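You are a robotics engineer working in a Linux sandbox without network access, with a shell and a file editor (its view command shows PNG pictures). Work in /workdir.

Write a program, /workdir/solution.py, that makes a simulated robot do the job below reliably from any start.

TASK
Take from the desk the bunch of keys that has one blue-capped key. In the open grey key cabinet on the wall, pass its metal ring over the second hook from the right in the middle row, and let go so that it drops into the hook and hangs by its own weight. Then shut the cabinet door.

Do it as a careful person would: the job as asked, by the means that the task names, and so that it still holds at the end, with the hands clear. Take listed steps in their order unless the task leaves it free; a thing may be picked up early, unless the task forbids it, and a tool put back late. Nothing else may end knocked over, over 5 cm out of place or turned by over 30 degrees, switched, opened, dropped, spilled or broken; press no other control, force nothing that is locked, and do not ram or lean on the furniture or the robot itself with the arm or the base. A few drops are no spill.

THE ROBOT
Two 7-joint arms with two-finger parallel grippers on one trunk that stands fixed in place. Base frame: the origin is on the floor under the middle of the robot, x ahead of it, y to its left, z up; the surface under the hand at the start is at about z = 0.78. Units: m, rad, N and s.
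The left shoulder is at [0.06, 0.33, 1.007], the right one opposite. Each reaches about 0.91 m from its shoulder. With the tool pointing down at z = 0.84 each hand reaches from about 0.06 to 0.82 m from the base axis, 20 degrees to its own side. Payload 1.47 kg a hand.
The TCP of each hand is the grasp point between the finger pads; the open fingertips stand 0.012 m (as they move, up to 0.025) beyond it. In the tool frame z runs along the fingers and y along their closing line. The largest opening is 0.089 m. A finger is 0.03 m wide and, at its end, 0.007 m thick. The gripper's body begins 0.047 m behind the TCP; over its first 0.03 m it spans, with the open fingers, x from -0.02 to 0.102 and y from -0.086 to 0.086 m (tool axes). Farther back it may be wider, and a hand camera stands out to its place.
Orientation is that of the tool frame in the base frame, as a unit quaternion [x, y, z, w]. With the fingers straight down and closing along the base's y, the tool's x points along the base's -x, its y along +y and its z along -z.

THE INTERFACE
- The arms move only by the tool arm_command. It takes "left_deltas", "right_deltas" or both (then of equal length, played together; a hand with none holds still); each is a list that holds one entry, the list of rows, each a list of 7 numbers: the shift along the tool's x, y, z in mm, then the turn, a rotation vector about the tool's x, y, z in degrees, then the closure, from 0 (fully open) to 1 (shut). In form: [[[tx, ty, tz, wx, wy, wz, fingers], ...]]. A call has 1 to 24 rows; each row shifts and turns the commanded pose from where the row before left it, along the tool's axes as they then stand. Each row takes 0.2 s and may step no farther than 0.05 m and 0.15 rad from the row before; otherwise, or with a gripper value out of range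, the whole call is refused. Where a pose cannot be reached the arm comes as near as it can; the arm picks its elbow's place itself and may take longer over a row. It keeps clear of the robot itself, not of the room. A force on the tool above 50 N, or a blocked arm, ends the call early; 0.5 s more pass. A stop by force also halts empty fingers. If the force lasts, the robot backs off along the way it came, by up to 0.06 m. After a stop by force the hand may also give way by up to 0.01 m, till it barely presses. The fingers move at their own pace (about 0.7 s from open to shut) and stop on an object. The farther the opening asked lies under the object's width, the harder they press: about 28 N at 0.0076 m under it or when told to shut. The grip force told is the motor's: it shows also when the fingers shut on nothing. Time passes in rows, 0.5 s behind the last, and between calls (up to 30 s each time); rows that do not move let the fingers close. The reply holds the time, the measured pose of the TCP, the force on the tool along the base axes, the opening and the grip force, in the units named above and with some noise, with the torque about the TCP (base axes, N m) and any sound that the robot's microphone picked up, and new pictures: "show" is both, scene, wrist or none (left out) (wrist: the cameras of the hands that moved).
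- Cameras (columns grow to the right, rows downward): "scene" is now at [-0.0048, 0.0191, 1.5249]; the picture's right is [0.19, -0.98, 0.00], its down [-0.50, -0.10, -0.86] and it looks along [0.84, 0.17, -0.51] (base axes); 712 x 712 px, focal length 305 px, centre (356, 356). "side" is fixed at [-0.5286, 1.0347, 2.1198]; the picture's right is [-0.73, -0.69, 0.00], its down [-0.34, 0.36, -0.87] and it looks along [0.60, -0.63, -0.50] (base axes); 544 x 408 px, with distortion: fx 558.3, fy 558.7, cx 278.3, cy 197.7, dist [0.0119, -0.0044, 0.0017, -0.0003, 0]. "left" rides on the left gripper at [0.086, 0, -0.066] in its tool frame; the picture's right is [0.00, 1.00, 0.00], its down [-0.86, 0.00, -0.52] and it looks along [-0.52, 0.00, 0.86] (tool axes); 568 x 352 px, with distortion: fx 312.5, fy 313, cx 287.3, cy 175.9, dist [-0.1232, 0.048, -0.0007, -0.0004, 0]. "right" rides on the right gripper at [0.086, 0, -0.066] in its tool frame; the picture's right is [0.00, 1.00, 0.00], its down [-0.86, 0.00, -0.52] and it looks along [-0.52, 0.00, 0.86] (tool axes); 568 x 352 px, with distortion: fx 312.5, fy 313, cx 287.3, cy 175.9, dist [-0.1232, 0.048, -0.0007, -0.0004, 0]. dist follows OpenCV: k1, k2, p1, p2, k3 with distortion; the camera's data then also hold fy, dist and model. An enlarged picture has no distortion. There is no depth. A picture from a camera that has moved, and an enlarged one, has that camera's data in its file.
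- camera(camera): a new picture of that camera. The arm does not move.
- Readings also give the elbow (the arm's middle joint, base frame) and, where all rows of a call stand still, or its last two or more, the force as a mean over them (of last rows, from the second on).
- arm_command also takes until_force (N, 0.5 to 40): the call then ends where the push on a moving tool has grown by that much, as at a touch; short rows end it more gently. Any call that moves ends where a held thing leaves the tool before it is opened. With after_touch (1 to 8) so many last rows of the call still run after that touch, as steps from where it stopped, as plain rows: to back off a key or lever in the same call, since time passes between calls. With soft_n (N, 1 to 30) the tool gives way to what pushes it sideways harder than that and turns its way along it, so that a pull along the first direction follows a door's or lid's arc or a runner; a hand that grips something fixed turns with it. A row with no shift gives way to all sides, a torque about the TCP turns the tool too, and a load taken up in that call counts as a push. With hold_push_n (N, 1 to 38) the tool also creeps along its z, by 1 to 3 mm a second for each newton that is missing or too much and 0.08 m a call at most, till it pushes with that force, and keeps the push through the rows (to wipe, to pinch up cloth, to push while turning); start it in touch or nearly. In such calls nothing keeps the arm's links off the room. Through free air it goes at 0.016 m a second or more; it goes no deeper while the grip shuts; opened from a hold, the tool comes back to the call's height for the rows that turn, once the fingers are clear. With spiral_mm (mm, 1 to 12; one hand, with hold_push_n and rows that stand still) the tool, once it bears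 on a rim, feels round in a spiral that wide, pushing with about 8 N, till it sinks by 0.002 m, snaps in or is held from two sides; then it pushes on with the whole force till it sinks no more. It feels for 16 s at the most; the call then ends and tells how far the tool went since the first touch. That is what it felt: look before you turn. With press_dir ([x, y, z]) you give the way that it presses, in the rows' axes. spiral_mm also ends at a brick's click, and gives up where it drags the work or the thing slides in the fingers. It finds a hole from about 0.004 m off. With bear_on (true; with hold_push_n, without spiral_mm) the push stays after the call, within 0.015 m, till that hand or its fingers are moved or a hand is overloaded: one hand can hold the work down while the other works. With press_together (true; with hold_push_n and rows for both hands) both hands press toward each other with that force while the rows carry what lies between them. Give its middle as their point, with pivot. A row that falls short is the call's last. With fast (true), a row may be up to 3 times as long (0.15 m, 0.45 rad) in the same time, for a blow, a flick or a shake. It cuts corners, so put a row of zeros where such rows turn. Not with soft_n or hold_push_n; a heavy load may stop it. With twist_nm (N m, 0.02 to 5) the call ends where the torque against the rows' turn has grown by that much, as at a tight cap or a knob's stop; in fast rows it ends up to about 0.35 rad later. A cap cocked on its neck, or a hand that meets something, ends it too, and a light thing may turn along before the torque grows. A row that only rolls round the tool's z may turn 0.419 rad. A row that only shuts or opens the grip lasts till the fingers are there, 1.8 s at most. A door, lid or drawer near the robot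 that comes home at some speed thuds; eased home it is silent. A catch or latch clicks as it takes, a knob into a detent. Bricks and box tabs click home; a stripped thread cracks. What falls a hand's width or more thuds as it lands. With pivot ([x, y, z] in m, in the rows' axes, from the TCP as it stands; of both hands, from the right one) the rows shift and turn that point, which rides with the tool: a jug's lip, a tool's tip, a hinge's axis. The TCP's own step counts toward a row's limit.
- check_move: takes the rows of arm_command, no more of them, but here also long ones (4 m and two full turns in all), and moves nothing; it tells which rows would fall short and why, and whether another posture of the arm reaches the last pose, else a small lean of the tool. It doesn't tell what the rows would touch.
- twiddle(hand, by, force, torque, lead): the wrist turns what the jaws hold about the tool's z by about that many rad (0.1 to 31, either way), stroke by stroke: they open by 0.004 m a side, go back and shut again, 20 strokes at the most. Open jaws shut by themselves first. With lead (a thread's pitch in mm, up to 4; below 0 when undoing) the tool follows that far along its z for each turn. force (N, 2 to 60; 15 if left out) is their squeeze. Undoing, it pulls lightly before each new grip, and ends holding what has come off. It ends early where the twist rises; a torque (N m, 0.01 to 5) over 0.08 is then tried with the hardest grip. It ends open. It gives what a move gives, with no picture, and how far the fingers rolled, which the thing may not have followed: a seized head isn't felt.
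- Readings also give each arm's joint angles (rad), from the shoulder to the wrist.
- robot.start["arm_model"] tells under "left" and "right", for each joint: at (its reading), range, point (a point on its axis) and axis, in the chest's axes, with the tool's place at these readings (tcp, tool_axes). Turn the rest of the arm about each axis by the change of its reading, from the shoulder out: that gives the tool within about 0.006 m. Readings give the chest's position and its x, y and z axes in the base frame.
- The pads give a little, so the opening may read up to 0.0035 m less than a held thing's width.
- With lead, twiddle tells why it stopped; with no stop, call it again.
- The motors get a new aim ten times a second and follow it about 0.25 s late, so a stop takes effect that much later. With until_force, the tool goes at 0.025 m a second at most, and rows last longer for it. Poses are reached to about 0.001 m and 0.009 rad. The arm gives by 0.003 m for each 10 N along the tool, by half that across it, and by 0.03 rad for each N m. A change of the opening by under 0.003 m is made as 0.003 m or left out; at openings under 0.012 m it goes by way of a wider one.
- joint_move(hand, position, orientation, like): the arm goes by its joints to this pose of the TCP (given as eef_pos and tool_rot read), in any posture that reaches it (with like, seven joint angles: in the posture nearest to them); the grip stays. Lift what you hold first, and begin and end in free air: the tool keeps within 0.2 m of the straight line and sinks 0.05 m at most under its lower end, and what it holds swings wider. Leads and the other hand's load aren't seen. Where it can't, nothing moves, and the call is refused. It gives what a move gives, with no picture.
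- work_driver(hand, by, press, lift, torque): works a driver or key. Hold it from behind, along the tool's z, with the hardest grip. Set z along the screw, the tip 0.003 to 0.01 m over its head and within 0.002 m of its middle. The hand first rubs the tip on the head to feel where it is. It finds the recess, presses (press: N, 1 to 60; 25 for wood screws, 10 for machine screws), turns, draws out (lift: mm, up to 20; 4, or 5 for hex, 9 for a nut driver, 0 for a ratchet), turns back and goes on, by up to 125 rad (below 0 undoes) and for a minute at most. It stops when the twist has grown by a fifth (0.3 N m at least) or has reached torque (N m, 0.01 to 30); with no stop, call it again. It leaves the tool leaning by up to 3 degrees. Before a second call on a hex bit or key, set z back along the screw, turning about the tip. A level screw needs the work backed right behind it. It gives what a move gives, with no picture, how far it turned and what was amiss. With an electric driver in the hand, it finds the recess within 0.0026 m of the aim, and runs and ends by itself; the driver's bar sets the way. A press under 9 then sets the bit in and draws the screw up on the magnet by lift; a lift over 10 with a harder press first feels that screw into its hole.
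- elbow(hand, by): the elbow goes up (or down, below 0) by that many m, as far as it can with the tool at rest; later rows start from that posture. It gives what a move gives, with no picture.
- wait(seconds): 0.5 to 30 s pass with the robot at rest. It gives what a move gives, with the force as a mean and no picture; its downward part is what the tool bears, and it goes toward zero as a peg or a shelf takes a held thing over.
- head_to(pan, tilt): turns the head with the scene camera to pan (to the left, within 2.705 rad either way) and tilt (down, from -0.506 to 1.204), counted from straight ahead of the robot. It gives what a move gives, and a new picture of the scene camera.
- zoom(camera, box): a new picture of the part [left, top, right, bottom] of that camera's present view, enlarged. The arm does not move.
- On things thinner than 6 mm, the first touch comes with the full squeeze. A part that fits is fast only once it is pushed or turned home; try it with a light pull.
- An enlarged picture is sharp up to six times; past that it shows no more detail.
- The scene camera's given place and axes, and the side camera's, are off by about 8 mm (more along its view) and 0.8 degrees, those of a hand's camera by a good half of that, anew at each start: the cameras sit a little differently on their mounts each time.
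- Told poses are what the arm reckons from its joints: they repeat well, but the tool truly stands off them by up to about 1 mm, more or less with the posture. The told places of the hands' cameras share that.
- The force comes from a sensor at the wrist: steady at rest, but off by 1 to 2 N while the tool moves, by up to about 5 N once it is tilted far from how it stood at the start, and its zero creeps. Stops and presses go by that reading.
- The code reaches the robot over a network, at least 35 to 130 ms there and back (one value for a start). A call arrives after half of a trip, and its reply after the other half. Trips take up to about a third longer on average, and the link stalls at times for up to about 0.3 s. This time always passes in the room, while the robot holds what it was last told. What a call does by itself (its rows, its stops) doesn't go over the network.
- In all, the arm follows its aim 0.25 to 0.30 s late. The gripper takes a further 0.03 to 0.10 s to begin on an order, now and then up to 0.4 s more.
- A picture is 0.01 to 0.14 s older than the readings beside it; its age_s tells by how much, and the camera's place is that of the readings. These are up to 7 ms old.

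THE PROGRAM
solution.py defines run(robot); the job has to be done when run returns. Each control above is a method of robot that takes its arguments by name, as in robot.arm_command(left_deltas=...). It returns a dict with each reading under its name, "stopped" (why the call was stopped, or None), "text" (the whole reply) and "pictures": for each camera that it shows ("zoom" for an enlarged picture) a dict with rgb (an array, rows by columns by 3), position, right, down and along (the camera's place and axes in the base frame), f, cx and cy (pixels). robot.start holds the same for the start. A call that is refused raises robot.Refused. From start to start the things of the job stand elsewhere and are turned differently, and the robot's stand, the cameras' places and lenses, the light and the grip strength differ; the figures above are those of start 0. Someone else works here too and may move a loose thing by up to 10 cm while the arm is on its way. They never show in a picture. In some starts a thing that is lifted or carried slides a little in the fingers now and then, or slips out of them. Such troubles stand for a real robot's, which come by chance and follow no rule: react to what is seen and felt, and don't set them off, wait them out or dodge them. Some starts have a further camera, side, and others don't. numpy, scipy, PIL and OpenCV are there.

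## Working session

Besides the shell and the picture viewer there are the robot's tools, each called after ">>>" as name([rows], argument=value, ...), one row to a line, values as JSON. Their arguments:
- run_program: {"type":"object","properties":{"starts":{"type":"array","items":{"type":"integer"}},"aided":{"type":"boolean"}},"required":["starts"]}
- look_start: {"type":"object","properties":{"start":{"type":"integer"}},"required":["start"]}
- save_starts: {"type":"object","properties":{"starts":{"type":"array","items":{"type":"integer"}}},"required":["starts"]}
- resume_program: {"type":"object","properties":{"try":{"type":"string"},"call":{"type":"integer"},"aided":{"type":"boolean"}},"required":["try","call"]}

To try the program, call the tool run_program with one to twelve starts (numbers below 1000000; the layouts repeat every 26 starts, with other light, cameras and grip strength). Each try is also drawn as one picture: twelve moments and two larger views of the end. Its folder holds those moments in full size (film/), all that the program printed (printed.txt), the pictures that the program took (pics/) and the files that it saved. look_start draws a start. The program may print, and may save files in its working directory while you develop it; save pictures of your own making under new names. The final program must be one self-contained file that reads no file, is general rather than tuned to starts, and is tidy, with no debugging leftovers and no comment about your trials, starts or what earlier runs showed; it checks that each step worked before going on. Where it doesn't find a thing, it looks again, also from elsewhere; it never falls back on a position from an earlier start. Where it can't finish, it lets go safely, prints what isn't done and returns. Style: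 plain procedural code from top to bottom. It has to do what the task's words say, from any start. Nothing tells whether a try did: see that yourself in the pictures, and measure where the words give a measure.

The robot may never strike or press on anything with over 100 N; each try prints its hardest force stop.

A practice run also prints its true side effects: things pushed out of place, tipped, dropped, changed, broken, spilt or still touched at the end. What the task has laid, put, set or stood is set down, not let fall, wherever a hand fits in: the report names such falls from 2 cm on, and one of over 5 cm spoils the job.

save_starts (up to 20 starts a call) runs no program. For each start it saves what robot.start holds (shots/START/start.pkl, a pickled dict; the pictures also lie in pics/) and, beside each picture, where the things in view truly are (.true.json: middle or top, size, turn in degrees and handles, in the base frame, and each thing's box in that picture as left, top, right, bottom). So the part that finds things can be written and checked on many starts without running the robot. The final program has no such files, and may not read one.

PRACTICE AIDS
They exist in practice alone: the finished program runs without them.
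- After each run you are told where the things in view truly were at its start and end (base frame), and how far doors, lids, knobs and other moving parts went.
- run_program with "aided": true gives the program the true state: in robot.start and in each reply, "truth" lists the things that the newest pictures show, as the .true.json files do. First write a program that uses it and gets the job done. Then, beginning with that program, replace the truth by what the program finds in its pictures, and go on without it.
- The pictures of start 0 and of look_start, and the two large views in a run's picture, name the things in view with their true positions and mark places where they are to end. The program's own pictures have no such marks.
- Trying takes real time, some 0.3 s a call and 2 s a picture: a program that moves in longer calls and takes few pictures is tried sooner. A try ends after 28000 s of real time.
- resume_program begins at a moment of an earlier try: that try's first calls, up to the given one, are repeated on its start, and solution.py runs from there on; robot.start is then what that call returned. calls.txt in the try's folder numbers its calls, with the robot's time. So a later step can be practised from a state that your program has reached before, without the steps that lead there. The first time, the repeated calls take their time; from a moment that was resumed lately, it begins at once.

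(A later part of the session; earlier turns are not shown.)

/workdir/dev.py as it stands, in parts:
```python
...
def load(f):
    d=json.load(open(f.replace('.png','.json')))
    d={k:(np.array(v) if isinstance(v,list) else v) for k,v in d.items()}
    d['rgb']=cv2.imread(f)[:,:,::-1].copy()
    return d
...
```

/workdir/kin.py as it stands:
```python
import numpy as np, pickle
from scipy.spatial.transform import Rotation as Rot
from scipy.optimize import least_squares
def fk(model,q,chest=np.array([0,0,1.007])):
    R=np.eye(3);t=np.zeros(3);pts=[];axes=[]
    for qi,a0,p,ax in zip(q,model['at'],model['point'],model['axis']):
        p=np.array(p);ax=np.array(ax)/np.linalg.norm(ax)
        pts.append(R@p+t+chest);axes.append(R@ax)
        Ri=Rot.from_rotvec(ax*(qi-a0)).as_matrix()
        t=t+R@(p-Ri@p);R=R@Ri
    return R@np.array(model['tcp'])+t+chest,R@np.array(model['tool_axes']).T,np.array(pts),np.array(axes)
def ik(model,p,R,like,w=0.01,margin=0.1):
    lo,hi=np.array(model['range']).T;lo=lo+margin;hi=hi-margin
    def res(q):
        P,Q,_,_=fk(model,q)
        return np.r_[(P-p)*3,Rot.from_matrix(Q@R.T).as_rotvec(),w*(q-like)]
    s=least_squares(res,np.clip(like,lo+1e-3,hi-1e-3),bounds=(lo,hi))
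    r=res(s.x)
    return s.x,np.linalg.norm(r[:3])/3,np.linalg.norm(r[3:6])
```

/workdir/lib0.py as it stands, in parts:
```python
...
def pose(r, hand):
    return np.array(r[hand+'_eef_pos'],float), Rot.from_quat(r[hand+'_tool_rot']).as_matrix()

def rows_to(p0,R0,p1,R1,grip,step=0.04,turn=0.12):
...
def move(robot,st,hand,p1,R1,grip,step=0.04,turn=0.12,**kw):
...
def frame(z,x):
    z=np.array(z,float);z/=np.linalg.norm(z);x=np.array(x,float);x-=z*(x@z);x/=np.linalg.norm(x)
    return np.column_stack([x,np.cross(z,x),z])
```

```bash
cd /workdir; cat > t1.py <<'E'
from kin import *
from lib0 import frame
np.set_printoptions(precision=2,suppress=True,linewidth=170)
st=pickle.load(open('shots/1/start.pkl','rb'));M=st['arm_model']
rng=np.random.default_rng(0)
top=np.array([0.064,0,0.021])
for H in ([0.766,-0.153],[0.766,-0.053],[0.766,0.047],[0.816,-0.103],[0.816,-0.003],[0.816,0.047],[0.866,-0.103],[0.866,-0.003],[0.866,0.047]):
  for h,sy in (('right',-0.33),('left',0.33)):
    out=[]
    for yaw in (0,10,20):
      for pitch in (0,10):
        a,b=np.radians([yaw*(1 if h=='right' else -1),pitch])
        R=frame([np.cos(a)*np.cos(b),np.sin(a)*np.cos(b),np.sin(b)],[0,0,1])
        p=np.array([H[0]-0.002,H[1],1.389])-R@top
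        F=p-R[:,2]*0.247
        S=np.array([0.06,sy,1.007]);d=F-S;ax=d@R[:,2];rad=np.linalg.norm(d-ax*R[:,2])
        out.append(1000*(0.6489-np.hypot(ax,rad-0.076)))
    print(H,h,np.round(out))
for h,H,yaw in (('right',[0.766,-0.053],10),('right',[0.816,0.0],15),('left',[0.866,0.047],-15),('left',[0.816,0.047],-10)):
    a=np.radians(yaw);R=frame([np.cos(a),np.sin(a),0],[0,0,1]);p=np.array([H[0],H[1],1.389])-R@top
    print(h,H)
    sols=[]
    for i in range(25):
        q,e,er=ik(M[h],p,R,rng.uniform(-2,2,7),w=1e-4)
        if e<1e-3 and er<0.01: sols.append(np.r_[q,fk(M[h],q)[2][3]])
    for s in sorted(sols,key=lambda s:-s[-1])[:7]: print('   ',s)
E
python3 t1.py
```

```text
[0.766, -0.153] right [126. 124. 131. 124. 130. 124.]
[0.766, -0.153] left [-16. -13.   2.   1.  11.   6.]
[0.766, -0.053] right [ 92.  93. 101.  96. 104.  96.]
[0.766, -0.053] left [42. 45. 56. 53. 62. 54.]
[0.766, 0.047] right [45. 48. 59. 56. 65. 57.]
[0.766, 0.047] left [ 90.  90.  99.  94. 102.  93.]
[0.816, -0.103] right [70. 67. 75. 67. 76. 67.]
[0.816, -0.103] left [-21. -20.  -7. -10.  -1.  -9.]
[0.816, -0.003] right [32. 31. 41. 36. 44. 34.]
[0.816, -0.003] left [29. 29. 39. 33. 42. 32.]
[0.816, 0.047] right [ 8.  9. 20. 16. 24. 15.]
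[0.816, 0.047] left [50. 49. 58. 51. 60. 50.]
[0.866, -0.103] right [27. 23. 32. 22. 32. 22.]
[0.866, -0.103] left [-58. -59. -46. -51. -41. -51.]
[0.866, -0.003] right [ -8. -10.  -0.  -7.   2. -10.]
[0.866, -0.003] left [-11. -13.  -3. -10.  -0. -12.]
[0.866, 0.047] right [-30. -31. -20. -26. -17. -28.]
[0.866, 0.047] left [ 9.  6. 15.  7. 16.  5.]
right [0.766, -0.053]
    [ 0.42  0.3  -0.12  1.3  -1.73  0.14  1.76  0.19 -0.28  1.27]
    [-0.34  0.42  0.95  1.34 -1.95  0.4   1.62  0.21 -0.34  1.26]
    [-0.4   0.45  1.05  1.35 -1.98  0.43  1.6   0.22 -0.35  1.26]
    [ 1.16  0.51 -1.19  1.43 -0.79 -0.19  1.26  0.17 -0.2   1.25]
    [ 1.2   0.51 -1.14  1.51 -0.29 -0.21  0.75  0.16 -0.2   1.25]
    [ 1.2   0.5  -1.07  1.52  0.07 -0.21  0.37  0.16 -0.19  1.25]
    [ 2.66 -0.53 -1.92  1.36 -2.04  0.51  1.55  0.23 -0.36  1.25]
right [0.816, 0.0]
    [ 0.5   0.61 -0.27  0.98 -1.05  0.02  1.2   0.25 -0.24  1.22]
    [-2.47 -0.63  2.61  1.06 -0.6  -0.07  0.9   0.24 -0.22  1.22]
    [ 0.68  0.63 -0.54  1.06 -0.57 -0.07  0.88  0.24 -0.22  1.22]
    [ 0.68  0.63 -0.55  1.06 -0.56 -0.07  0.87  0.24 -0.22  1.22]
    [ 0.16  0.63  0.39  0.93 -1.56  0.21  1.33  0.27 -0.28  1.21]
    [ 0.76  0.65 -0.62  1.11 -0.18 -0.09  0.54  0.23 -0.21  1.21]
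    [ 0.82  0.67 -0.65  1.1   0.21 -0.09  0.18  0.23 -0.19  1.21]
left [0.866, 0.047]
    [ 0.43  0.78 -0.24  0.82 -0.14 -0.01  0.31  0.28  0.24  1.18]
    [ 0.49  0.79 -0.31  0.82  0.08 -0.01  0.14  0.28  0.23  1.18]
    [ 0.28  0.79  0.02  0.74 -0.72  0.05  0.7   0.3   0.26  1.18]
    [ 0.21  0.81  0.18  0.71 -0.93  0.09  0.8   0.3   0.27  1.17]
    [ 0.58  0.83 -0.46  0.77  0.52  0.02 -0.19  0.28  0.21  1.17]
    [ 0.17  0.82  0.29  0.68 -1.06  0.13  0.84  0.3   0.27  1.17]
    [ 0.62  0.86 -0.57  0.74  0.72  0.05 -0.3   0.28  0.21  1.16]
left [0.816, 0.047]
    [ 0.75  0.57 -0.72  1.16 -0.76 -0.08  1.12  0.22  0.22  1.23]
    [ 0.76  0.58 -0.73  1.16 -0.74 -0.08  1.11  0.22  0.22  1.23]
    [ 0.77  0.58 -0.74  1.17 -0.69 -0.09  1.07  0.22  0.22  1.23]
    [ 0.78  0.58 -0.75  1.17 -0.65 -0.09  1.04  0.22  0.22  1.23]
    [ 0.82  0.59 -0.79  1.21 -0.45 -0.11  0.86  0.22  0.21  1.23]
    [-2.28 -0.61  2.33  1.23 -0.15 -0.12  0.57  0.22  0.2   1.23]
    [-2.24 -0.64  2.34  1.23  0.24 -0.12  0.2   0.22  0.19  1.22]
```

```bash
cd /workdir; cat lib0.py kin.py > solution.py; cat >> solution.py <<'E'
def brief(st,h='right',tag=''):
    print('  ',tag,st['time'],st[h+'_eef_pos'],st[h+'_tool_rot'],'F',st[h+'_contact_force'],'w',st[h+'_width'],st[h+'_grasp_force'],st[h+'_joint angles'],(st['stopped'] or '')[:60])
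def keys(st,near):
    L=[t for t in st.get('truth',[]) if 'bunch' in t['name']]
    if not L: return None
    return min(L,key=lambda t:np.linalg.norm(np.array(t['centre'])-near))
def run(robot):
    st=robot.start; M=st['arm_model']
    T={t['name']:t for t in st['truth']}
    K=np.array(T['bunch of keys']['centre']); H=np.array(T['middle fourth key hook']['top'])
    h='right' if H[1]<0.02 else 'left'
    D=h+'_deltas'
    def jm(p,R,like):
        q,e,er=ik(M[h],p,R,np.array(like),w=0.003)
        print('ik',np.round(q,2),e,er)
        return robot.joint_move(hand=h,position=[float(x) for x in p],orientation=[float(x) for x in Rot.from_matrix(R).as_quat()],like=[float(x) for x in q])
    if h=='left': st=move(robot,st,h,[0.3,0.2,1.1],frame([0,0,-1],[-1,0,0]),0)
    for it in range(2):
        k=keys(st,K) or k; K=np.array(k['centre']); yaw=np.radians(k['yaw']+1.5)
        ex=np.array([np.cos(yaw),np.sin(yaw),0]); Rg=frame([0,0,-1],-ex); G=K+0.030*ex
        if it==0:
            az=np.arctan2(G[1]-(0.33 if h=='left' else -0.33),G[0]-0.06); s=1 if h=='right' else -1
            j7=(np.pi+az-yaw+np.pi)%(2*np.pi)-np.pi
            st=jm(np.array([G[0],G[1],0.90]),Rg,[s*az,0,0,2.3,0,0.9,s*j7 if h=='left' else j7]); brief(st,h,'hover')
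            st=robot.arm_command(**{D:[[[0,0,0,0,0,0,0.83]]]},show='wrist')
    g=0.83
    st=move(robot,st,h,[G[0],G[1],0.815],Rg,g); brief(st,h,'low')
    st=move(robot,st,h,[G[0],G[1],0.815],Rg,g,show='wrist'); brief(st,h,'low')
    robot.zoom(camera=h,box=[287-120,176-70,287+120,176+110])
    st=robot.arm_command(**{D:[[[0,0,1.5,0,0,0,g]]*12]},until_force=3,show='wrist'); brief(st,h,'touch')
    robot.zoom(camera=h,box=[287-120,176-70,287+120,176+110])
    st=robot.arm_command(**{D:[[[0,0,-0.3,0,0,0,g],[0,0,0,0,0,0,1]]]}); brief(st,h,'shut')
    st=robot.arm_command(**{D:[[[0,0,-5,0,0,0,1]]*8]},show='wrist'); brief(st,h,'lift')
    robot.zoom(camera=h,box=[287-120,176-70,287+120,176+110])
    print(keys(st,K))
    p,R=pose(st,h)
    st=move(robot,st,h,[0.35,p[1],0.95],R,1,step=0.02); brief(st,h,'up')
    a=np.radians(12 if h=='right' else -12)
    Rh=frame([np.cos(a),np.sin(a),0],[0,0,1]); top=np.array([0.064,0,0.0207])
    at=lambda dx,dz: H+[dx,0,dz]-Rh@top
    st=jm(at(-0.25,-0.05),Rh,[0.7,0,-0.3,1.8,0,0,0]); brief(st,h,'carry')
    st=move(robot,st,h,at(-0.07,0.013),Rh,1,step=0.02,show='both'); brief(st,h,'standoff')
    print(keys(st,H))
    st=move(robot,st,h,at(-0.03,0.013),Rh,1,step=0.02,show='wrist'); brief(st,h,'near')
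    st=move(robot,st,h,at(-0.012,0.013),Rh,1,step=0.004,until_force=3,show='wrist'); brief(st,h,'tip')
    st=move(robot,st,h,at(-0.003,0.007),Rh,1,step=0.004,until_force=3,show='wrist'); brief(st,h,'in')
    robot.zoom(camera=h,box=[287-120,176-100,287+120,176+80])
    st=move(robot,st,h,at(-0.003,-0.008),Rh,1,step=0.001,until_force=2,show='wrist'); brief(st,h,'down')
    print(keys(st,H))
    robot.zoom(camera=h,box=[287-120,176-100,287+120,176+80])
    st=robot.arm_command(**{D:[[[0,0,0,0,0,0,g]]*2]},show='wrist'); brief(st,h,'open')
    st=robot.arm_command(**{D:[[[0,0,-5,0,0,0,g]]*6+[[0,0,-20,0,0,0,g]]*3]},show='both'); brief(st,h,'back')
    print(keys(st,H))
    st=robot.wait(seconds=2)
    st=robot.camera(camera=h)
    print(keys(st,H))
E
```

```text
(no output)
```

>>> run_program(starts=[1], aided=true)

```text
start 1: the program ran to its end; ended at 38 s after 23 calls; force stops 0; side effects: none; picture: runs/004_start1/film.png
truly, at the start (base frame, m): bunch of keys middle [0.289, -0.099, 0.783], turned -39.0 degrees; middle fourth key hook top [0.766, -0.053, 1.388], turned -90.0 degrees; key cabinet door middle [0.563, 0.18, 1.38], turned to 105.0 degrees (shut 0.0, open 105.0); right code wheel middle [0.713, 0.39, 1.308], turned to 0.0 degrees (shut 0.0, open 300.0); middle code wheel middle [0.713, 0.45, 1.308], turned to 0.0 degrees (shut 0.0, open 300.0); key safe door middle [0.723, 0.449, 1.283], turned to 0.0 degrees (shut 0.0, open 110.0); alarm test key middle [0.355, 0.302, 0.806], slid to -0.0 (shut 0.0, open 0.002); alarm battery flap middle [0.407, 0.33, 0.805], turned to -0.0 degrees (shut 0.0, open 110.0); left code wheel middle [0.713, 0.51, 1.308], turned to 0.0 degrees (shut 0.0, open 300.0); carbon monoxide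 alarm middle [0.375, 0.33, 0.792], turned -90.0 degrees; alkaline battery middle [0.399, 0.328, 0.791], turned -90.0 degrees; key card middle [0.34, -0.34, 0.781], turned -104.0 degrees
truly, at the end (base frame, m): bunch of keys middle [0.35, -0.098, 0.783], turned -45.0 degrees; middle fourth key hook top [0.766, -0.053, 1.388], turned -90.0 degrees; key cabinet door middle [0.563, 0.18, 1.38], turned to 105.0 degrees (shut 0.0, open 105.0); bunch of keys middle [0.766, -0.105, 1.357], turned -145.0 degrees; bunch of keys middle [0.766, 0.0, 1.467], turned -145.0 degrees; bunch of keys middle [0.766, 0.105, 1.357], turned -145.0 degrees; right code wheel middle [0.713, 0.39, 1.308], turned to 0.0 degrees (shut 0.0, open 300.0); middle code wheel middle [0.713, 0.45, 1.308], turned to 0.0 degrees (shut 0.0, open 300.0); key safe door middle [0.723, 0.449, 1.283], turned to 0.0 degrees (shut 0.0, open 110.0); alarm test key middle [0.355, 0.302, 0.806], slid to -0.0 (shut 0.0, open 0.002); alarm battery flap middle [0.407, 0.33, 0.805], turned to -0.0 degrees (shut 0.0, open 110.0); left code wheel middle [0.713, 0.51, 1.308], turned to 0.0 degrees (shut 0.0, open 300.0); card terminal plug middle [0.796, -0.15, 0.91], turned -90.0 degrees; carbon monoxide alarm middle [0.375, 0.33, 0.792], turned -90.0 degrees; alkaline battery middle [0.399, 0.328, 0.791], turned -90.0 degrees
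truly, parts that move: key cabinet door turns from 0 (shut) to 105 (open) degrees: 105 at the start, 105 to 105 on the way, 105 at the end; right code wheel turns from 0 (shut) to 300 (open) degrees: 0 at the start, 0 to 0 on the way, 0 at the end; middle code wheel turns from 0 (shut) to 300 (open) degrees: 0 at the start, 0 to 0 on the way, 0 at the end; key safe door turns from 0 (shut) to 110 (open) degrees: 0 at the start, 0 to 0 on the way, 0 at the end; alarm test key slides from 0 (shut) to 2 (open) mm: -0 at the start, -0 to -0 on the way, -0 at the end; alarm battery flap turns from 0 (shut) to 110 (open) degrees: -0 at the start, -0 to -0 on the way, -0 at the end; left code wheel turns from 0 (shut) to 300 (open) degrees: 0 at the start, 0 to 0 on the way, 0 at the end; terminal C key slides from 0 (shut) to 2 (open) mm: -0 at the start, -0 to -0 on the way, -0 at the end
003, 0.0] F [0.5, 0.5, 0.1] w 0.0084 27.1 [0.7, -0.14, 0.002, 2.735, -0.005, 0.55, -1.78] 
   lift 11.9 [0.3126, -0.1168, 0.8456] [0.322, 0.947, -0.002, 0.0] F [0.2, 0.4, -0.7] w 0.0084 26.9 [0.7, -0.262, 0.003, 2.7, -0.003, 0.707, -1.782] 
{'name': 'bunch of keys', 'centre': [0.289, -0.098, 0.824], 'size': [0.07, 0.064, 0.007], 'yaw': -40.0, 'tilt': 0, 'foot_top_z': [0.821, 0.828]}
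   up 13.9 [0.3504, -0.1178, 0.9498] [0.322, 0.947, -0.003, 0.0] F [0.4, 0.0, -0.3] w 0.0084 26.8 [0.67, -0.349, -0.035, 2.442, -0.017, 1.054, -1.841] 
ik [-0.45 -0.74  0.94  2.44  0.36 -0.32  0.24] 1.0742373576127137e-05 4.488241186260835e-05
   carry 15.3 [0.3812, -0.1031, 0.9788] [0.436, 0.899, 0.024, -0.044] F [1.4, -1.0, 1.8] w 0.0 22.3 [0.588, -0.26, -0.024, 2.278, 0.103, 1.129, -1.717] stopped (right hand): the held thing left the tool; the comm
   standoff 21.9 [0.6726, -0.0537, 1.3325] [0.703, 0.078, 0.703, -0.078] F [-0.1, 0.1, 0.6] w 0.0 21.9 [1.517, 0.293, -1.04, 1.648, 1.051, -0.309, -0.77] 
{'name': 'bunch of keys', 'centre': [0.766, -0.105, 1.357], 'size': [0.07, 0.064, 0.007], 'yaw': -145.0, 'tilt': 93, 'foot_top_z': [1.321, 1.393]}
   near 24.0 [0.7151, -0.0561, 1.3385] [0.703, 0.073, 0.703, -0.073] F [0.1, -0.3, 0.3] w 0.0 22.2 [1.29, 0.417, -0.944, 1.491, 0.997, -0.204, -0.648] 
   tip 25.6 [0.7338, -0.0576, 1.3365] [0.703, 0.073, 0.703, -0.073] F [-0.1, -0.1, 0.8] w 0.0 21.7 [1.169, 0.454, -0.853, 1.421, 0.977, -0.185, -0.628] 
   in 26.9 [0.7426, -0.0567, 1.3318] [0.703, 0.073, 0.703, -0.073] F [0.4, -0.2, 0.2] w 0.0 22.1 [1.108, 0.473, -0.792, 1.389, 0.969, -0.188, -0.625] 
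   down 30.9 [0.743, -0.0577, 1.3154] [0.703, 0.076, 0.703, -0.076] F [0.2, 0.4, 0.3] w 0.0 22.0 [0.979, 0.422, -0.588, 1.438, 0.895, -0.274, -0.642] 
{'name': 'bunch of keys', 'centre': [0.766, -0.105, 1.357], 'size': [0.07, 0.064, 0.007], 'yaw': -145.0, 'tilt': 93, 'foot_top_z': [1.321, 1.393]}
   open 32.3 [0.7429, -0.0574, 1.3153] [0.703, 0.076, 0.703, -0.076] F [0.2, 0.6, 0.4] w 0.0148 0.2 [0.979, 0.422, -0.586, 1.438, 0.895, -0.274, -0.642] 
   back 34.9 [0.6548, -0.0766, 1.3155] [0.703, 0.076, 0.703, -0.076] F [0.0, 0.1, 0.9] w 0.0148 0.0 [1.126, 0.098, -0.508, 1.78, 1.007, -0.482, -0.899] 
{'name': 'bunch of keys', 'centre': [0.766, -0.105, 1.357], 'size': [0.07, 0.064, 0.007], 'yaw': -145.0, 'tilt': 93, 'foot_top_z': [1.321, 1.393]}
{'name': 'bunch of keys', 'centre': [0.766, -0.105, 1.357], 'size': [0.07, 0.064, 0.007], 'yaw': -145.0, 'tilt': 93, 'foot_top_z': [1.321, 1.393]}
```

```bash
cd /workdir; cut -c1-200 runs/004_start1/printed.txt | head -8; cat > mont.py <<'E'
import sys,glob,cv2,numpy as np,os
d=glob.glob(f'runs/{sys.argv[1]}*')[0]+'/pics/'
fs=sorted(glob.glob(d+'*.png'))
if len(sys.argv)>2:
    sel=sys.argv[2].split(',')
    fs=[f for f in fs if any((os.path.basename(f).startswith(s) if s[0].isdigit() else (s in f.split('/')[-1] and not f.split('/')[-1].startswith('000'))) for s in sel)]
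W=int(sys.argv[3]) if len(sys.argv)>3 else 480
nc=int(sys.argv[4]) if len(sys.argv)>4 else 4
H=int(W*352/568)
ims=[]
for f in fs:
    im=cv2.imread(f);s=min(W/im.shape[1],H/im.shape[0]);im=cv2.resize(im,None,fx=s,fy=s,interpolation=cv2.INTER_AREA if s<1 else cv2.INTER_CUBIC)
    c=np.zeros((H,W,3),np.uint8);c[:im.shape[0],:im.shape[1]]=im[:H,:W];cv2.putText(c,os.path.basename(f)[:-4],(4,16),0,0.55,(0,255,255),1);ims.append(c)
while len(ims)%nc: ims.append(np.zeros((H,W,3),np.uint8))
cv2.imwrite('v/m.jpg',np.vstack([np.hstack(ims[i:i+nc]) for i in range(0,len(ims),nc)]),[cv2.IMWRITE_JPEG_QUALITY,92])
print(len(fs))
E
python3 mont.py 004 002,003,004,005,006,007,008,009,010,011,012 568 3
```

```text
ik [ 0.7  -0.39 -0.    2.63  0.    0.9  -1.79] 2.5069081193462713e-06 5.411293010624775e-06
   hover 2.1 [0.3123, -0.1168, 0.8996] [0.322, 0.947, -0.001, 0.002] F [0.7, 0.5, 0.0] w 0.0889 0.0 [0.702, -0.389, 0.002, 2.628, -0.003, 0.901, -1.78] 
   low 4.8 [0.3129, -0.1174, 0.8159] [0.321, 0.947, 0.002, -0.002] F [0.0, 0.7, 0.2] w 0.0148 0.0 [0.702, -0.176, -0.005, 2.731, 0.007, 0.588, -1.796] 
   low 5.7 [0.3125, -0.1175, 0.8145] [0.322, 0.947, -0.003, 0.0] F [0.5, 0.3, -0.1] w 0.0148 0.1 [0.7, -0.171, 0.0, 2.73, -0.005, 0.588, -1.782] 
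   touch 8.1 [0.3128, -0.117, 0.805] [0.322, 0.947, -0.003, 0.0] F [0.2, 0.5, 0.1] w 0.0148 0.0 [0.7, -0.14, 0.0, 2.735, -0.003, 0.55, -1.782] stopped in row 8 (right hand): the force on the tool chan
   shut 9.7 [0.3128, -0.117, 0.8049] [0.322, 0.947, -0.003, 0.0] F [0.5, 0.5, 0.1] w 0.0084 27.1 [0.7, -0.14, 0.002, 2.735, -0.005, 0.55, -1.78] 
   lift 11.9 [0.3126, -0.1168, 0.8456] [0.322, 0.947, -0.002, 0.0] F [0.2, 0.4, -0.7] w 0.0084 26.9 [0.7, -0.262, 0.003, 2.7, -0.003, 0.707, -1.782] 
{'name': 'bunch of keys', 'centre': [0.289, -0.098, 0.824], 'size': [0.07, 0.064, 0.007], 'yaw': -40.0, 'tilt': 0, 'foot_top_z': [0.821, 0.828]}
7
```

View /workdir/v/m.jpg

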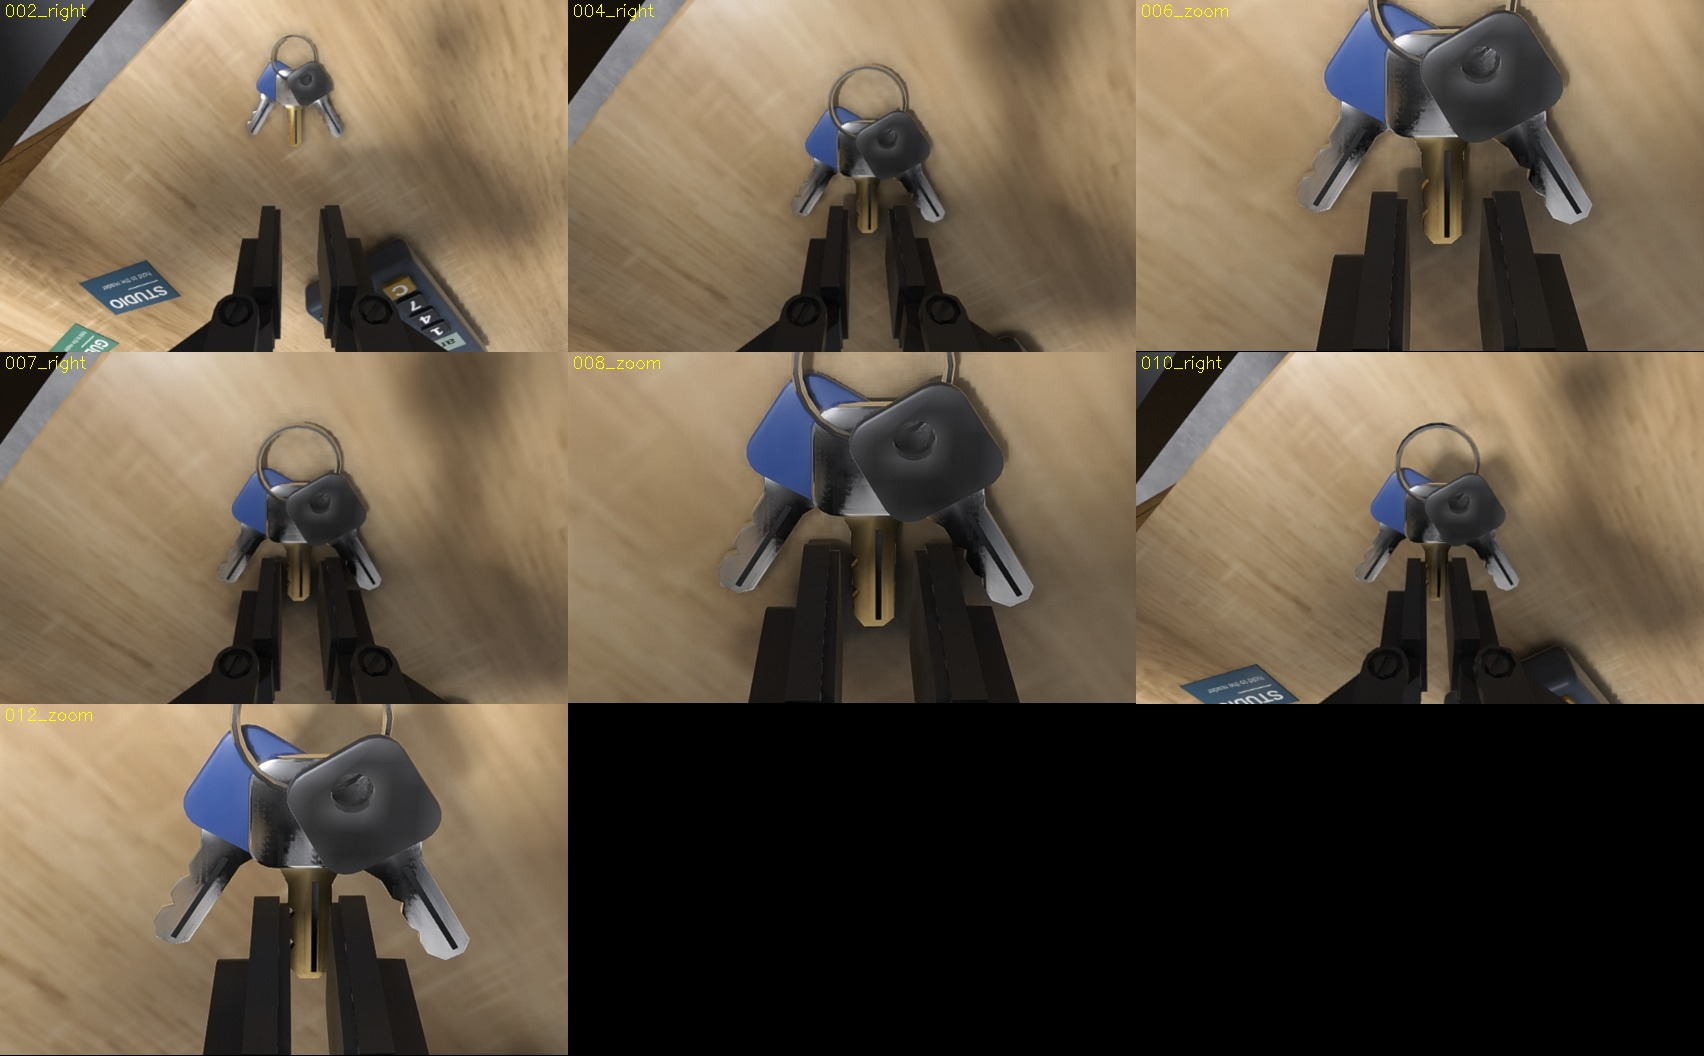

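>>> run_program(starts=[0,3], aided=true)

```text
start 0: the program crashed; ended at 16 s after 13 calls; force stops 0; side effects: key bunch is still touched; picture: runs/005_start0/film.png
truly, at the start (base frame, m): bunch of keys middle [0.355, -0.195, 0.783], turned -29.0 degrees; middle fourth key hook top [0.866, 0.047, 1.388], turned -90.0 degrees; key cabinet door middle [0.663, 0.28, 1.38], turned to 105.0 degrees (shut 0.0, open 105.0); alarm test key middle [0.455, 0.402, 0.806], slid to -0.0 (shut 0.0, open 0.002)
truly, at the end (base frame, m): bunch of keys middle [0.324, -0.196, 0.928], turned -30.0 degrees; middle fourth key hook top [0.866, 0.047, 1.388], turned -90.0 degrees; key cabinet door middle [0.663, 0.28, 1.38], turned to 105.0 degrees (shut 0.0, open 105.0); key card middle [0.44, -0.24, 0.781], turned -104.0 degrees; new key card middle [0.47, -0.38, 0.781], turned -82.0 degrees; terminal OK key middle [0.549, -0.079, 0.816], slid to -0.0 (shut 0.0, open 0.002); terminal 0 key middle [0.549, -0.05, 0.816], slid to -0.0 (shut 0.0, open 0.002); terminal 9 key middle [0.574, -0.079, 0.816], slid to -0.0 (shut 0.0, open 0.002); terminal C key middle [0.549, -0.021, 0.816], slid to -0.0 (shut 0.0, open 0.002); terminal 8 key middle [0.574, -0.05, 0.816], slid to -0.0 (shut 0.0, open 0.002); terminal 6 key middle [0.599, -0.079, 0.816], slid to -0.0 (shut 0.0, open 0.002); terminal 7 key middle [0.574, -0.021, 0.816], slid to -0.0 (shut 0.0, open 0.002); terminal 5 key middle [0.599, -0.05, 0.816], slid to -0.0 (shut 0.0, open 0.002); terminal 3 key middle [0.624, -0.079, 0.816], slid to -0.0 (shut 0.0, open 0.002); terminal 4 key middle [0.599, -0.021, 0.816], slid to -0.0 (shut 0.0, open 0.002); card drawer middle [0.504, -0.275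, 0.653], slid to 0.0 (shut 0.0, open 0.35)
truly, parts that move: key cabinet door turns from 0 (shut) to 105 (open) degrees: 105 at the start, 105 to 105 on the way, 105 at the end; alarm test key slides from 0 (shut) to 2 (open) mm: -0 at the start, -0 to -0 on the way, -0 at the end; alarm battery flap turns from 0 (shut) to 110 (open) degrees: -0 at the start, -0 to -0 on the way, -0 at the end; print key slides from 0 (shut) to 2 (open) mm: -0 at the start, -0 to -0 on the way, -0 at the end; printer power key slides from 0 (shut) to 2 (open) mm: -0 at the start, -0 to -0 on the way, -0 at the end; terminal C key slides from 0 (shut) to 2 (open) mm: -0 at the start, -0 to -0 on the way, -0 at the end; terminal OK key slides from 0 (shut) to 2 (open) mm: -0 at the start, -0 to -0 on the way, -0 at the end; terminal 0 key slides from 0 (shut) to 2 (open) mm: -0 at the start, -0 to -0 on the way, -0 at the end
ik [ 1.03  0.6  -0.    1.41 -0.    1.14 -2.59] 8.581757613515261e-06 2.194068694644857e-05
   hover 4.3 [0.3812, -0.2093, 0.8996] [0.239, 0.971, 0.001, 0.001] F [-0.1, 0.4, 0.1] w 0.0887 0.1 [1.014, 0.597, 0.028, 1.407, -0.019, 1.138, -2.578] 
   low 7.1 [0.381, -0.2088, 0.8149] [0.238, 0.971, -0.001, 0.001] F [0.2, 0.1, -0.2] w 0.0148 0.0 [0.998, 0.695, 0.045, 1.501, -0.035, 0.946, -2.567] 
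   low 8.1 [0.3823, -0.2088, 0.8148] [0.238, 0.971, -0.001, 0.001] F [0.1, -0.2, 0.1] w 0.0148 0.0 [0.997, 0.695, 0.045, 1.499, -0.035, 0.946, -2.569] 
   touch 10.4 [0.3823, -0.2085, 0.8056] [0.238, 0.971, -0.001, 0.0] F [0.2, 0.3, 0.8] w 0.0148 0.3 [0.995, 0.709, 0.047, 1.504, -0.038, 0.929, -2.567] stopped in row 9 (left hand): the force on the tool changed 
   shut 11.7 [0.3823, -0.2085, 0.8056] [0.238, 0.971, -0.001, 0.001] F [0.3, 0.2, 0.2] w 0.0087 28.2 [0.995, 0.709, 0.047, 1.504, -0.038, 0.927, -2.567] 
   lift 13.9 [0.3817, -0.2089, 0.8464] [0.238, 0.971, -0.001, 0.001] F [-0.2, 0.2, -0.5] w 0.0087 27.5 [0.986, 0.653, 0.059, 1.477, -0.042, 1.012, -2.566] 
{'name': 'bunch of keys', 'centre': [0.355, -0.195, 0.824], 'size': [0.07, 0.064, 0.007], 'yaw': -30.0, 'tilt': 0, 'foot_top_z': [0.821, 0.828]}
   up 15.8 [0.3511, -0.2093, 0.9497] [0.238, 0.971, 0.0, -0.004] F [0.1, 0.0, -0.8] w 0.0087 28.2 [1.0, 0.513, 0.099, 1.396, -0.045, 1.239, -2.52] 
ik [ 0.91  0.02 -0.12  1.99  1.   -0.71 -0.86] 1.019826587171648e-05 5.1974188392512115e-05
Traceback (most recent call last):
  File "solution.py", line 95, in run
    st=jm(at(-0.25,-0.05),Rh,[0.7,0,-0.3,1.8,0,0,0]); brief(st,h,'carry')
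  File "solution.py", line 70, in jm
    return robot.joint_move(hand=h,position=[float(x) for x in p],orientation=[float(x) for x in Rot.from_matrix(R).as_quat()],like=[float(x) for x in q])
           ~~~~~~~~~~~~~~~~^^^^^^^^^^^^^^^^^^^^^^^^^^^^^^^^^^^^^^^^^^^^^^^^^^^^^^^^^^^^^^^^^^^^^^^^^^^^^^^^^^^^^^^^^^^^^^^^^^^^^^^^^^^^^^^^^^^^^^^^^^^^^^^
Refused: it found no way there; nothing moved

start 3: the program ran to its end; ended at 39 s after 23 calls; force stops 0; side effects: none; picture: runs/005_start3/film.png
truly, at the start (base frame, m): bunch of keys middle [0.371, 0.006, 0.783], turned 103.0 degrees; middle fourth key hook top [0.816, -0.003, 1.388], turned -90.0 degrees; key cabinet door middle [0.613, 0.23, 1.38], turned to 105.0 degrees (shut 0.0, open 105.0); alarm test key middle [0.405, 0.352, 0.806], slid to -0.0 (shut 0.0, open 0.002); alarm battery flap middle [0.457, 0.38, 0.805], turned to -0.0 degrees (shut 0.0, open 110.0)
truly, at the end (base frame, m): bunch of keys middle [0.364, -0.076, 0.783], turned 107.0 degrees; middle fourth key hook top [0.816, -0.003, 1.388], turned -90.0 degrees; key cabinet door middle [0.613, 0.23, 1.38], turned to 105.0 degrees (shut 0.0, open 105.0); bunch of keys middle [0.816, -0.055, 1.357], turned -145.0 degrees; bunch of keys middle [0.816, 0.05, 1.467], turned -145.0 degrees; bunch of keys middle [0.816, 0.155, 1.357], turned -145.0 degrees; alarm test key middle [0.405, 0.352, 0.806], slid to -0.0 (shut 0.0, open 0.002); card terminal plug middle [0.846, -0.1, 0.91], turned -90.0 degrees; alarm battery flap middle [0.457, 0.38, 0.805], turned to -0.0 degrees (shut 0.0, open 110.0)
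truly, parts that move: key cabinet door turns from 0 (shut) to 105 (open) degrees: 105 at the start, 105 to 105 on the way, 105 at the end; alarm test key slides from 0 (shut) to 2 (open) mm: -0 at the start, -0 to -0 on the way, -0 at the end; alarm battery flap turns from 0 (shut) to 110 (open) degrees: -0 at the start, -0 to -0 on the way, -0 at the end; terminal C key slides from 0 (shut) to 2 (open) mm: -0 at the start, -0 to -0 on the way, -0 at the end; terminal 0 key slides from 0 (shut) to 2 (open) mm: -0 at the start, -0 to -0 on the way, -0 at the end; terminal 7 key slides from 0 (shut) to 2 (open) mm: -0 at the start, -0 to -0 on the way, -0 at the end; terminal 8 key slides from 0 (shut) to 2 (open) mm: -0 at the start, -0 to -0 on the way, -0 at the end; terminal OK key slides from 0 (shut) to 2 (open) mm: -0 at the start, -0 to -0 on the way, -0 at the end
changed
   shut 13.6 [0.3637, 0.0352, 0.8053] [0.789, -0.615, -0.002, 0.0] F [-0.1, 0.4, 0.1] w 0.0 23.0 [0.862, 0.267, 0.014, 2.217, 0.0, 0.656, 2.201] 
   lift 15.9 [0.3636, 0.0348, 0.8456] [0.789, -0.615, -0.002, 0.0] F [0.1, 0.0, -0.1] w 0.0 22.6 [0.86, 0.185, 0.016, 2.192, 0.002, 0.764, 2.199] 
{'name': 'bunch of keys', 'centre': [0.364, -0.076, 0.783], 'size': [0.07, 0.064, 0.007], 'yaw': 107.0, 'tilt': 0, 'foot_top_z': [0.78, 0.787]}
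   up 17.9 [0.3501, 0.0352, 0.9495] [0.789, -0.615, -0.002, 0.0] F [0.2, -0.1, -0.6] w 0.0 23.2 [0.862, 0.007, 0.037, 2.084, 0.003, 1.049, 2.22] 
ik [-0.8  -0.72  1.21  2.22  0.28 -0.3   0.39] 1.3715099831144146e-05 3.926497179505896e-05
   carry 20.9 [0.5458, -0.0073, 1.2741] [0.703, 0.076, 0.703, -0.074] F [0.2, -0.2, -0.7] w 0.0 22.3 [-0.798, -0.712, 1.211, 2.222, 0.272, -0.305, 0.398] 
   standoff 23.7 [0.7259, -0.0084, 1.3367] [0.703, 0.073, 0.703, -0.073] F [0.3, -0.1, -0.3] w 0.0 22.4 [-1.834, -0.552, 1.99, 1.477, 0.07, -0.145, 0.431] 
{'name': 'bunch of keys', 'centre': [0.816, -0.055, 1.357], 'size': [0.07, 0.064, 0.007], 'yaw': -145.0, 'tilt': 93, 'foot_top_z': [1.321, 1.393]}
   near 24.9 [0.7654, -0.0074, 1.3374] [0.703, 0.073, 0.703, -0.073] F [0.5, -0.2, -0.3] w 0.0 22.4 [-2.096, -0.618, 2.208, 1.264, 0.061, -0.089, 0.424] 
   tip 26.6 [0.7839, -0.0073, 1.3365] [0.703, 0.073, 0.703, -0.073] F [0.4, 0.0, 0.0] w 0.0 22.9 [-2.208, -0.665, 2.297, 1.147, 0.068, -0.054, 0.412] 
   in 27.8 [0.7927, -0.0071, 1.3316] [0.703, 0.075, 0.703, -0.075] F [0.0, 0.1, -0.5] w 0.0 22.8 [-2.262, -0.686, 2.353, 1.107, 0.07, -0.058, 0.396] 
   down 31.8 [0.7926, -0.0068, 1.3152] [0.703, 0.074, 0.703, -0.074] F [0.2, 0.1, -0.1] w 0.0 23.0 [-2.231, -0.691, 2.325, 1.164, 0.077, -0.105, 0.407] 
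{'name': 'bunch of keys', 'centre': [0.816, -0.055, 1.357], 'size': [0.07, 0.064, 0.007], 'yaw': -145.0, 'tilt': 93, 'foot_top_z': [1.321, 1.393]}
   open 33.4 [0.7926, -0.007, 1.3153] [0.703, 0.075, 0.703, -0.075] F [0.5, 0.0, -0.3] w 0.0148 0.1 [-2.231, -0.691, 2.325, 1.164, 0.077, -0.105, 0.407] 
   back 36.0 [0.7045, -0.0261, 1.3156] [0.703, 0.075, 0.703, -0.075] F [0.6, -0.4, -0.2] w 0.0148 0.0 [-1.686, -0.494, 1.892, 1.667, 0.117, -0.253, 0.354] 
{'name': 'bunch of keys', 'centre': [0.816, -0.055, 1.357], 'size': [0.07, 0.064, 0.007], 'yaw': -145.0, 'tilt': 93, 'foot_top_z': [1.321, 1.393]}
{'name': 'bunch of keys', 'centre': [0.816, -0.055, 1.357], 'size': [0.07, 0.064, 0.007], 'yaw': -145.0, 'tilt': 93, 'foot_top_z': [1.321, 1.393]}
```

```bash
cd /workdir; cat lib0.py kin.py > solution.py; cat >> solution.py <<'E'
def brief(st,h='right',tag=''):
    extra=[l for l in st['text'].split('\n') if 'sound' in l or 'heard' in l or 'click' in l or 'thud' in l]
    print('  ',tag,st['time'],st[h+'_eef_pos'],'F',st[h+'_contact_force'],'w',st[h+'_width'],st[h+'_grasp_force'],np.round(st[h+'_joint angles'],2).tolist(),(st['stopped'] or '')[:70],extra)
def keys(st,near):
    L=[t for t in st.get('truth',[]) if 'bunch' in t['name']]
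    if not L: return None
    return min(L,key=lambda t:np.linalg.norm(np.array(t['centre'])-near))
def down(az): return frame([0,0,-1],[np.cos(az),np.sin(az),0])
def level(az,el=0): return frame([np.cos(az),np.sin(az),np.tan(el)],[0,0,1])
def path(robot,st,h,poses,g,step=0.04,turn=0.12,**kw):
    p0,R0=pose(st,h);rows=[]
    for p,R in poses:
        rows+=rows_to(p0,R0,np.array(p,float),R,g,step,turn);p0,R0=np.array(p,float),R
    show=kw.pop('show','none')
    for i in range(0,len(rows),24):
        st=robot.arm_command(**{h+'_deltas':[rows[i:i+24]]},show=show if i+24>=len(rows) else 'none',**kw)
        if st['stopped']: break
    return st
def run(robot):
    st=robot.start; M=st['arm_model']
    T={t['name']:t for t in st['truth']}
    K=np.array(T['bunch of keys']['centre']); H=np.array(T['middle fourth key hook']['top'])
    h='right' if H[1]<0.02 else 'left'; o='left' if h=='right' else 'right'
    s=1 if h=='right' else -1
    D=h+'_deltas'
    def jm(h,p,R,like):
        q,e,er=ik(M[h],p,R,np.array(like),w=0.003,margin=0.2)
        return robot.joint_move(hand=h,position=[float(x) for x in p],orientation=[float(x) for x in Rot.from_matrix(R).as_quat()],like=[float(x) for x in q])
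    if h=='left':
        st=move(robot,st,'right',[0.25,-0.5,1.23],down(np.pi),0)
        st=move(robot,st,h,[0.3,0.15,1.1],down(np.pi),0)
    g=0.83
    for attempt in range(4):
        st=robot.camera(camera='scene'); k=keys(st,K)
        K=np.array(k['centre']); yaw=np.radians(k['yaw']+1.5)
        ex=np.array([np.cos(yaw),np.sin(yaw),0]); Rg=down(yaw+np.pi); G=K+0.030*ex
        az=np.arctan2(G[1]+s*0.33,G[0]-0.06)
        j7=(az-yaw+2*np.pi)%(2*np.pi)-np.pi; j7=(az-(yaw+np.pi)+np.pi)%(2*np.pi)-np.pi
        st=jm(h,np.array([G[0],G[1],0.90]),Rg,[s*az,0,0,2.3,0,0.9,s*j7]); brief(st,h,'hover')
        st=robot.arm_command(**{D:[[[0,0,0,0,0,0,g]]]},show='wrist')
        st=move(robot,st,h,[G[0],G[1],0.825],Rg,g,show='both'); brief(st,h,'low')
        k=keys(st,K)
        if np.linalg.norm(k['centre']-K)>0.003 or k['tilt']>5:
            print('moved',k); st=move(robot,st,h,[G[0],G[1],0.9],Rg,g); continue
        st=move(robot,st,h,[G[0],G[1],0.812],Rg,g)
        st=robot.arm_command(**{D:[[[0,0,1.5,0,0,0,g]]*12]},until_force=3,show='wrist'); brief(st,h,'touch')
        st=robot.arm_command(**{D:[[[0,0,-0.3,0,0,0,g],[0,0,0,0,0,0,1]]]}); brief(st,h,'shut')
        st=robot.arm_command(**{D:[[[0,0,-8,0,0,0,1]]*5]},show='wrist'); brief(st,h,'lift')
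        p,R=pose(st,h)
        W=np.array([H[0]-0.40,H[1],0.97])
        az=np.arctan2(W[1]+s*0.33,W[0]-0.06); a0=yaw+np.pi
        q=st[h+'_joint angles']
        a=np.radians(12*s); a1=0.5*(az+a)
        turn=(a1-a0+np.pi)%(2*np.pi)-np.pi
        turn=min((turn,turn+2*np.pi,turn-2*np.pi),key=lambda t:abs(q[6]-s*t))
        P=[(p+(W-p)*u,down(a0+turn*u)) for u in (0.25,0.5,0.75,1)]
        st=path(robot,st,h,P,1,step=0.03); brief(st,h,'turned')
        if st[h+'_width']<0.003: continue
        Rh=level(a); top=np.array([0.064,0,0.0207])
        at=lambda dx,dz: H+[dx,0,dz]-Rh@top
        st=path(robot,st,h,[(at(-0.17,0),Rh),(at(-0.08,0.013),Rh)],1,step=0.03,show='both'); brief(st,h,'standoff')
        if st[h+'_width']<0.003: 
            st=move(robot,st,h,W,down(a1),g); continue
        break
    print(keys(st,H+[-0.08,0,0]))
    st=move(robot,st,h,at(-0.035,0.013),Rh,1,step=0.02,show='wrist'); brief(st,h,'near')
    robot.zoom(camera=h,box=[287-120,176-150,287+120,176+30])
    st=move(robot,st,h,at(-0.012,0.013),Rh,1,step=0.004,until_force=3,show='wrist'); brief(st,h,'tip')
    st=move(robot,st,h,at(-0.003,0.007),Rh,1,step=0.004,until_force=3,show='wrist'); brief(st,h,'in')
    st=move(robot,st,h,at(-0.003,-0.008),Rh,1,step=0.001,until_force=2,show='wrist'); brief(st,h,'down'); print(at(-0.003,0))
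    print(keys(st,H))
    robot.zoom(camera=h,box=[287-120,176-150,287+120,176+30])
    st=robot.arm_command(**{D:[[[0,0,0,0,0,0,g]]*2]},show='wrist'); brief(st,h,'open')
    st=robot.arm_command(**{D:[[[0,0,-5,0,0,0,g]]*6+[[0,0,-20,0,0,0,g]]*2]},show='both'); brief(st,h,'back')
    print(keys(st,H))
    st=path(robot,st,h,[(at(-0.17,0),Rh),(W+[0,0,0.1],down(a1))],1); brief(st,h,'away')
    if h=='right': st=path(robot,st,h,[([0.3,-0.42,1.1],down(0))],1); brief(st,h,'parked')
    hinge=np.array(T['key cabinet door']['pivot']); h='left'
    def spot(th,r=0.25,off=0.010):
        th=np.radians(th); n=np.array([-np.cos(th),np.sin(th),0]); e=np.array([-np.sin(th),-np.cos(th),0])
        return np.array([hinge[0],hinge[1],1.25])+r*e+off*n
    end=spot(0); aend=np.arctan2(end[1]-0.33,end[0]-0.06)*0.8
    def dp(th,off=0.010):
        R=level(aend+(np.radians(-55)-aend)*min(th/105,1))
        return spot(th,off=off)-R[:,2]*0.025,R
    p,R=dp(105,0.05)
    pre=p+[-0.08,0,-0.12]
    p0,R0=pose(st,h)
    st=move(robot,st,h,[min(p0[0],0.3),p0[1],1.07],R0,1); brief(st,h,'lower')
    st=jm(h,pre,R,[-0.6,-0.3,0,2.2,0,0,0]); brief(st,h,'pre')
    st=move(robot,st,h,p,R,1,show='both'); brief(st,h,'by door')
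    for a_,b_ in ((105,70),(70,35),(35,6)):
        st=path(robot,st,h,[dp(t) for t in np.linspace(a_,b_,11)],1,step=0.02,show='both'); brief(st,h,'arc'); print([t['now'] for t in st['truth'] if t['name']=='key cabinet door'])
    for F in (3,8,15,25):
        st=path(robot,st,h,[dp(0,-0.015)],1,step=0.002,until_force=F,show='both'); brief(st,h,'press');print([t['now'] for t in st['truth'] if t['name']=='key cabinet door'],dp(0,0)[0])
    print(st['text'])
    st=path(robot,st,h,[dp(0,0.03),dp(0,0.15)],1,step=0.02,show='both'); brief(st,h,'off');print([t['now'] for t in st['truth'] if t['name']=='key cabinet door'])
E
```

```text
(no output)
```

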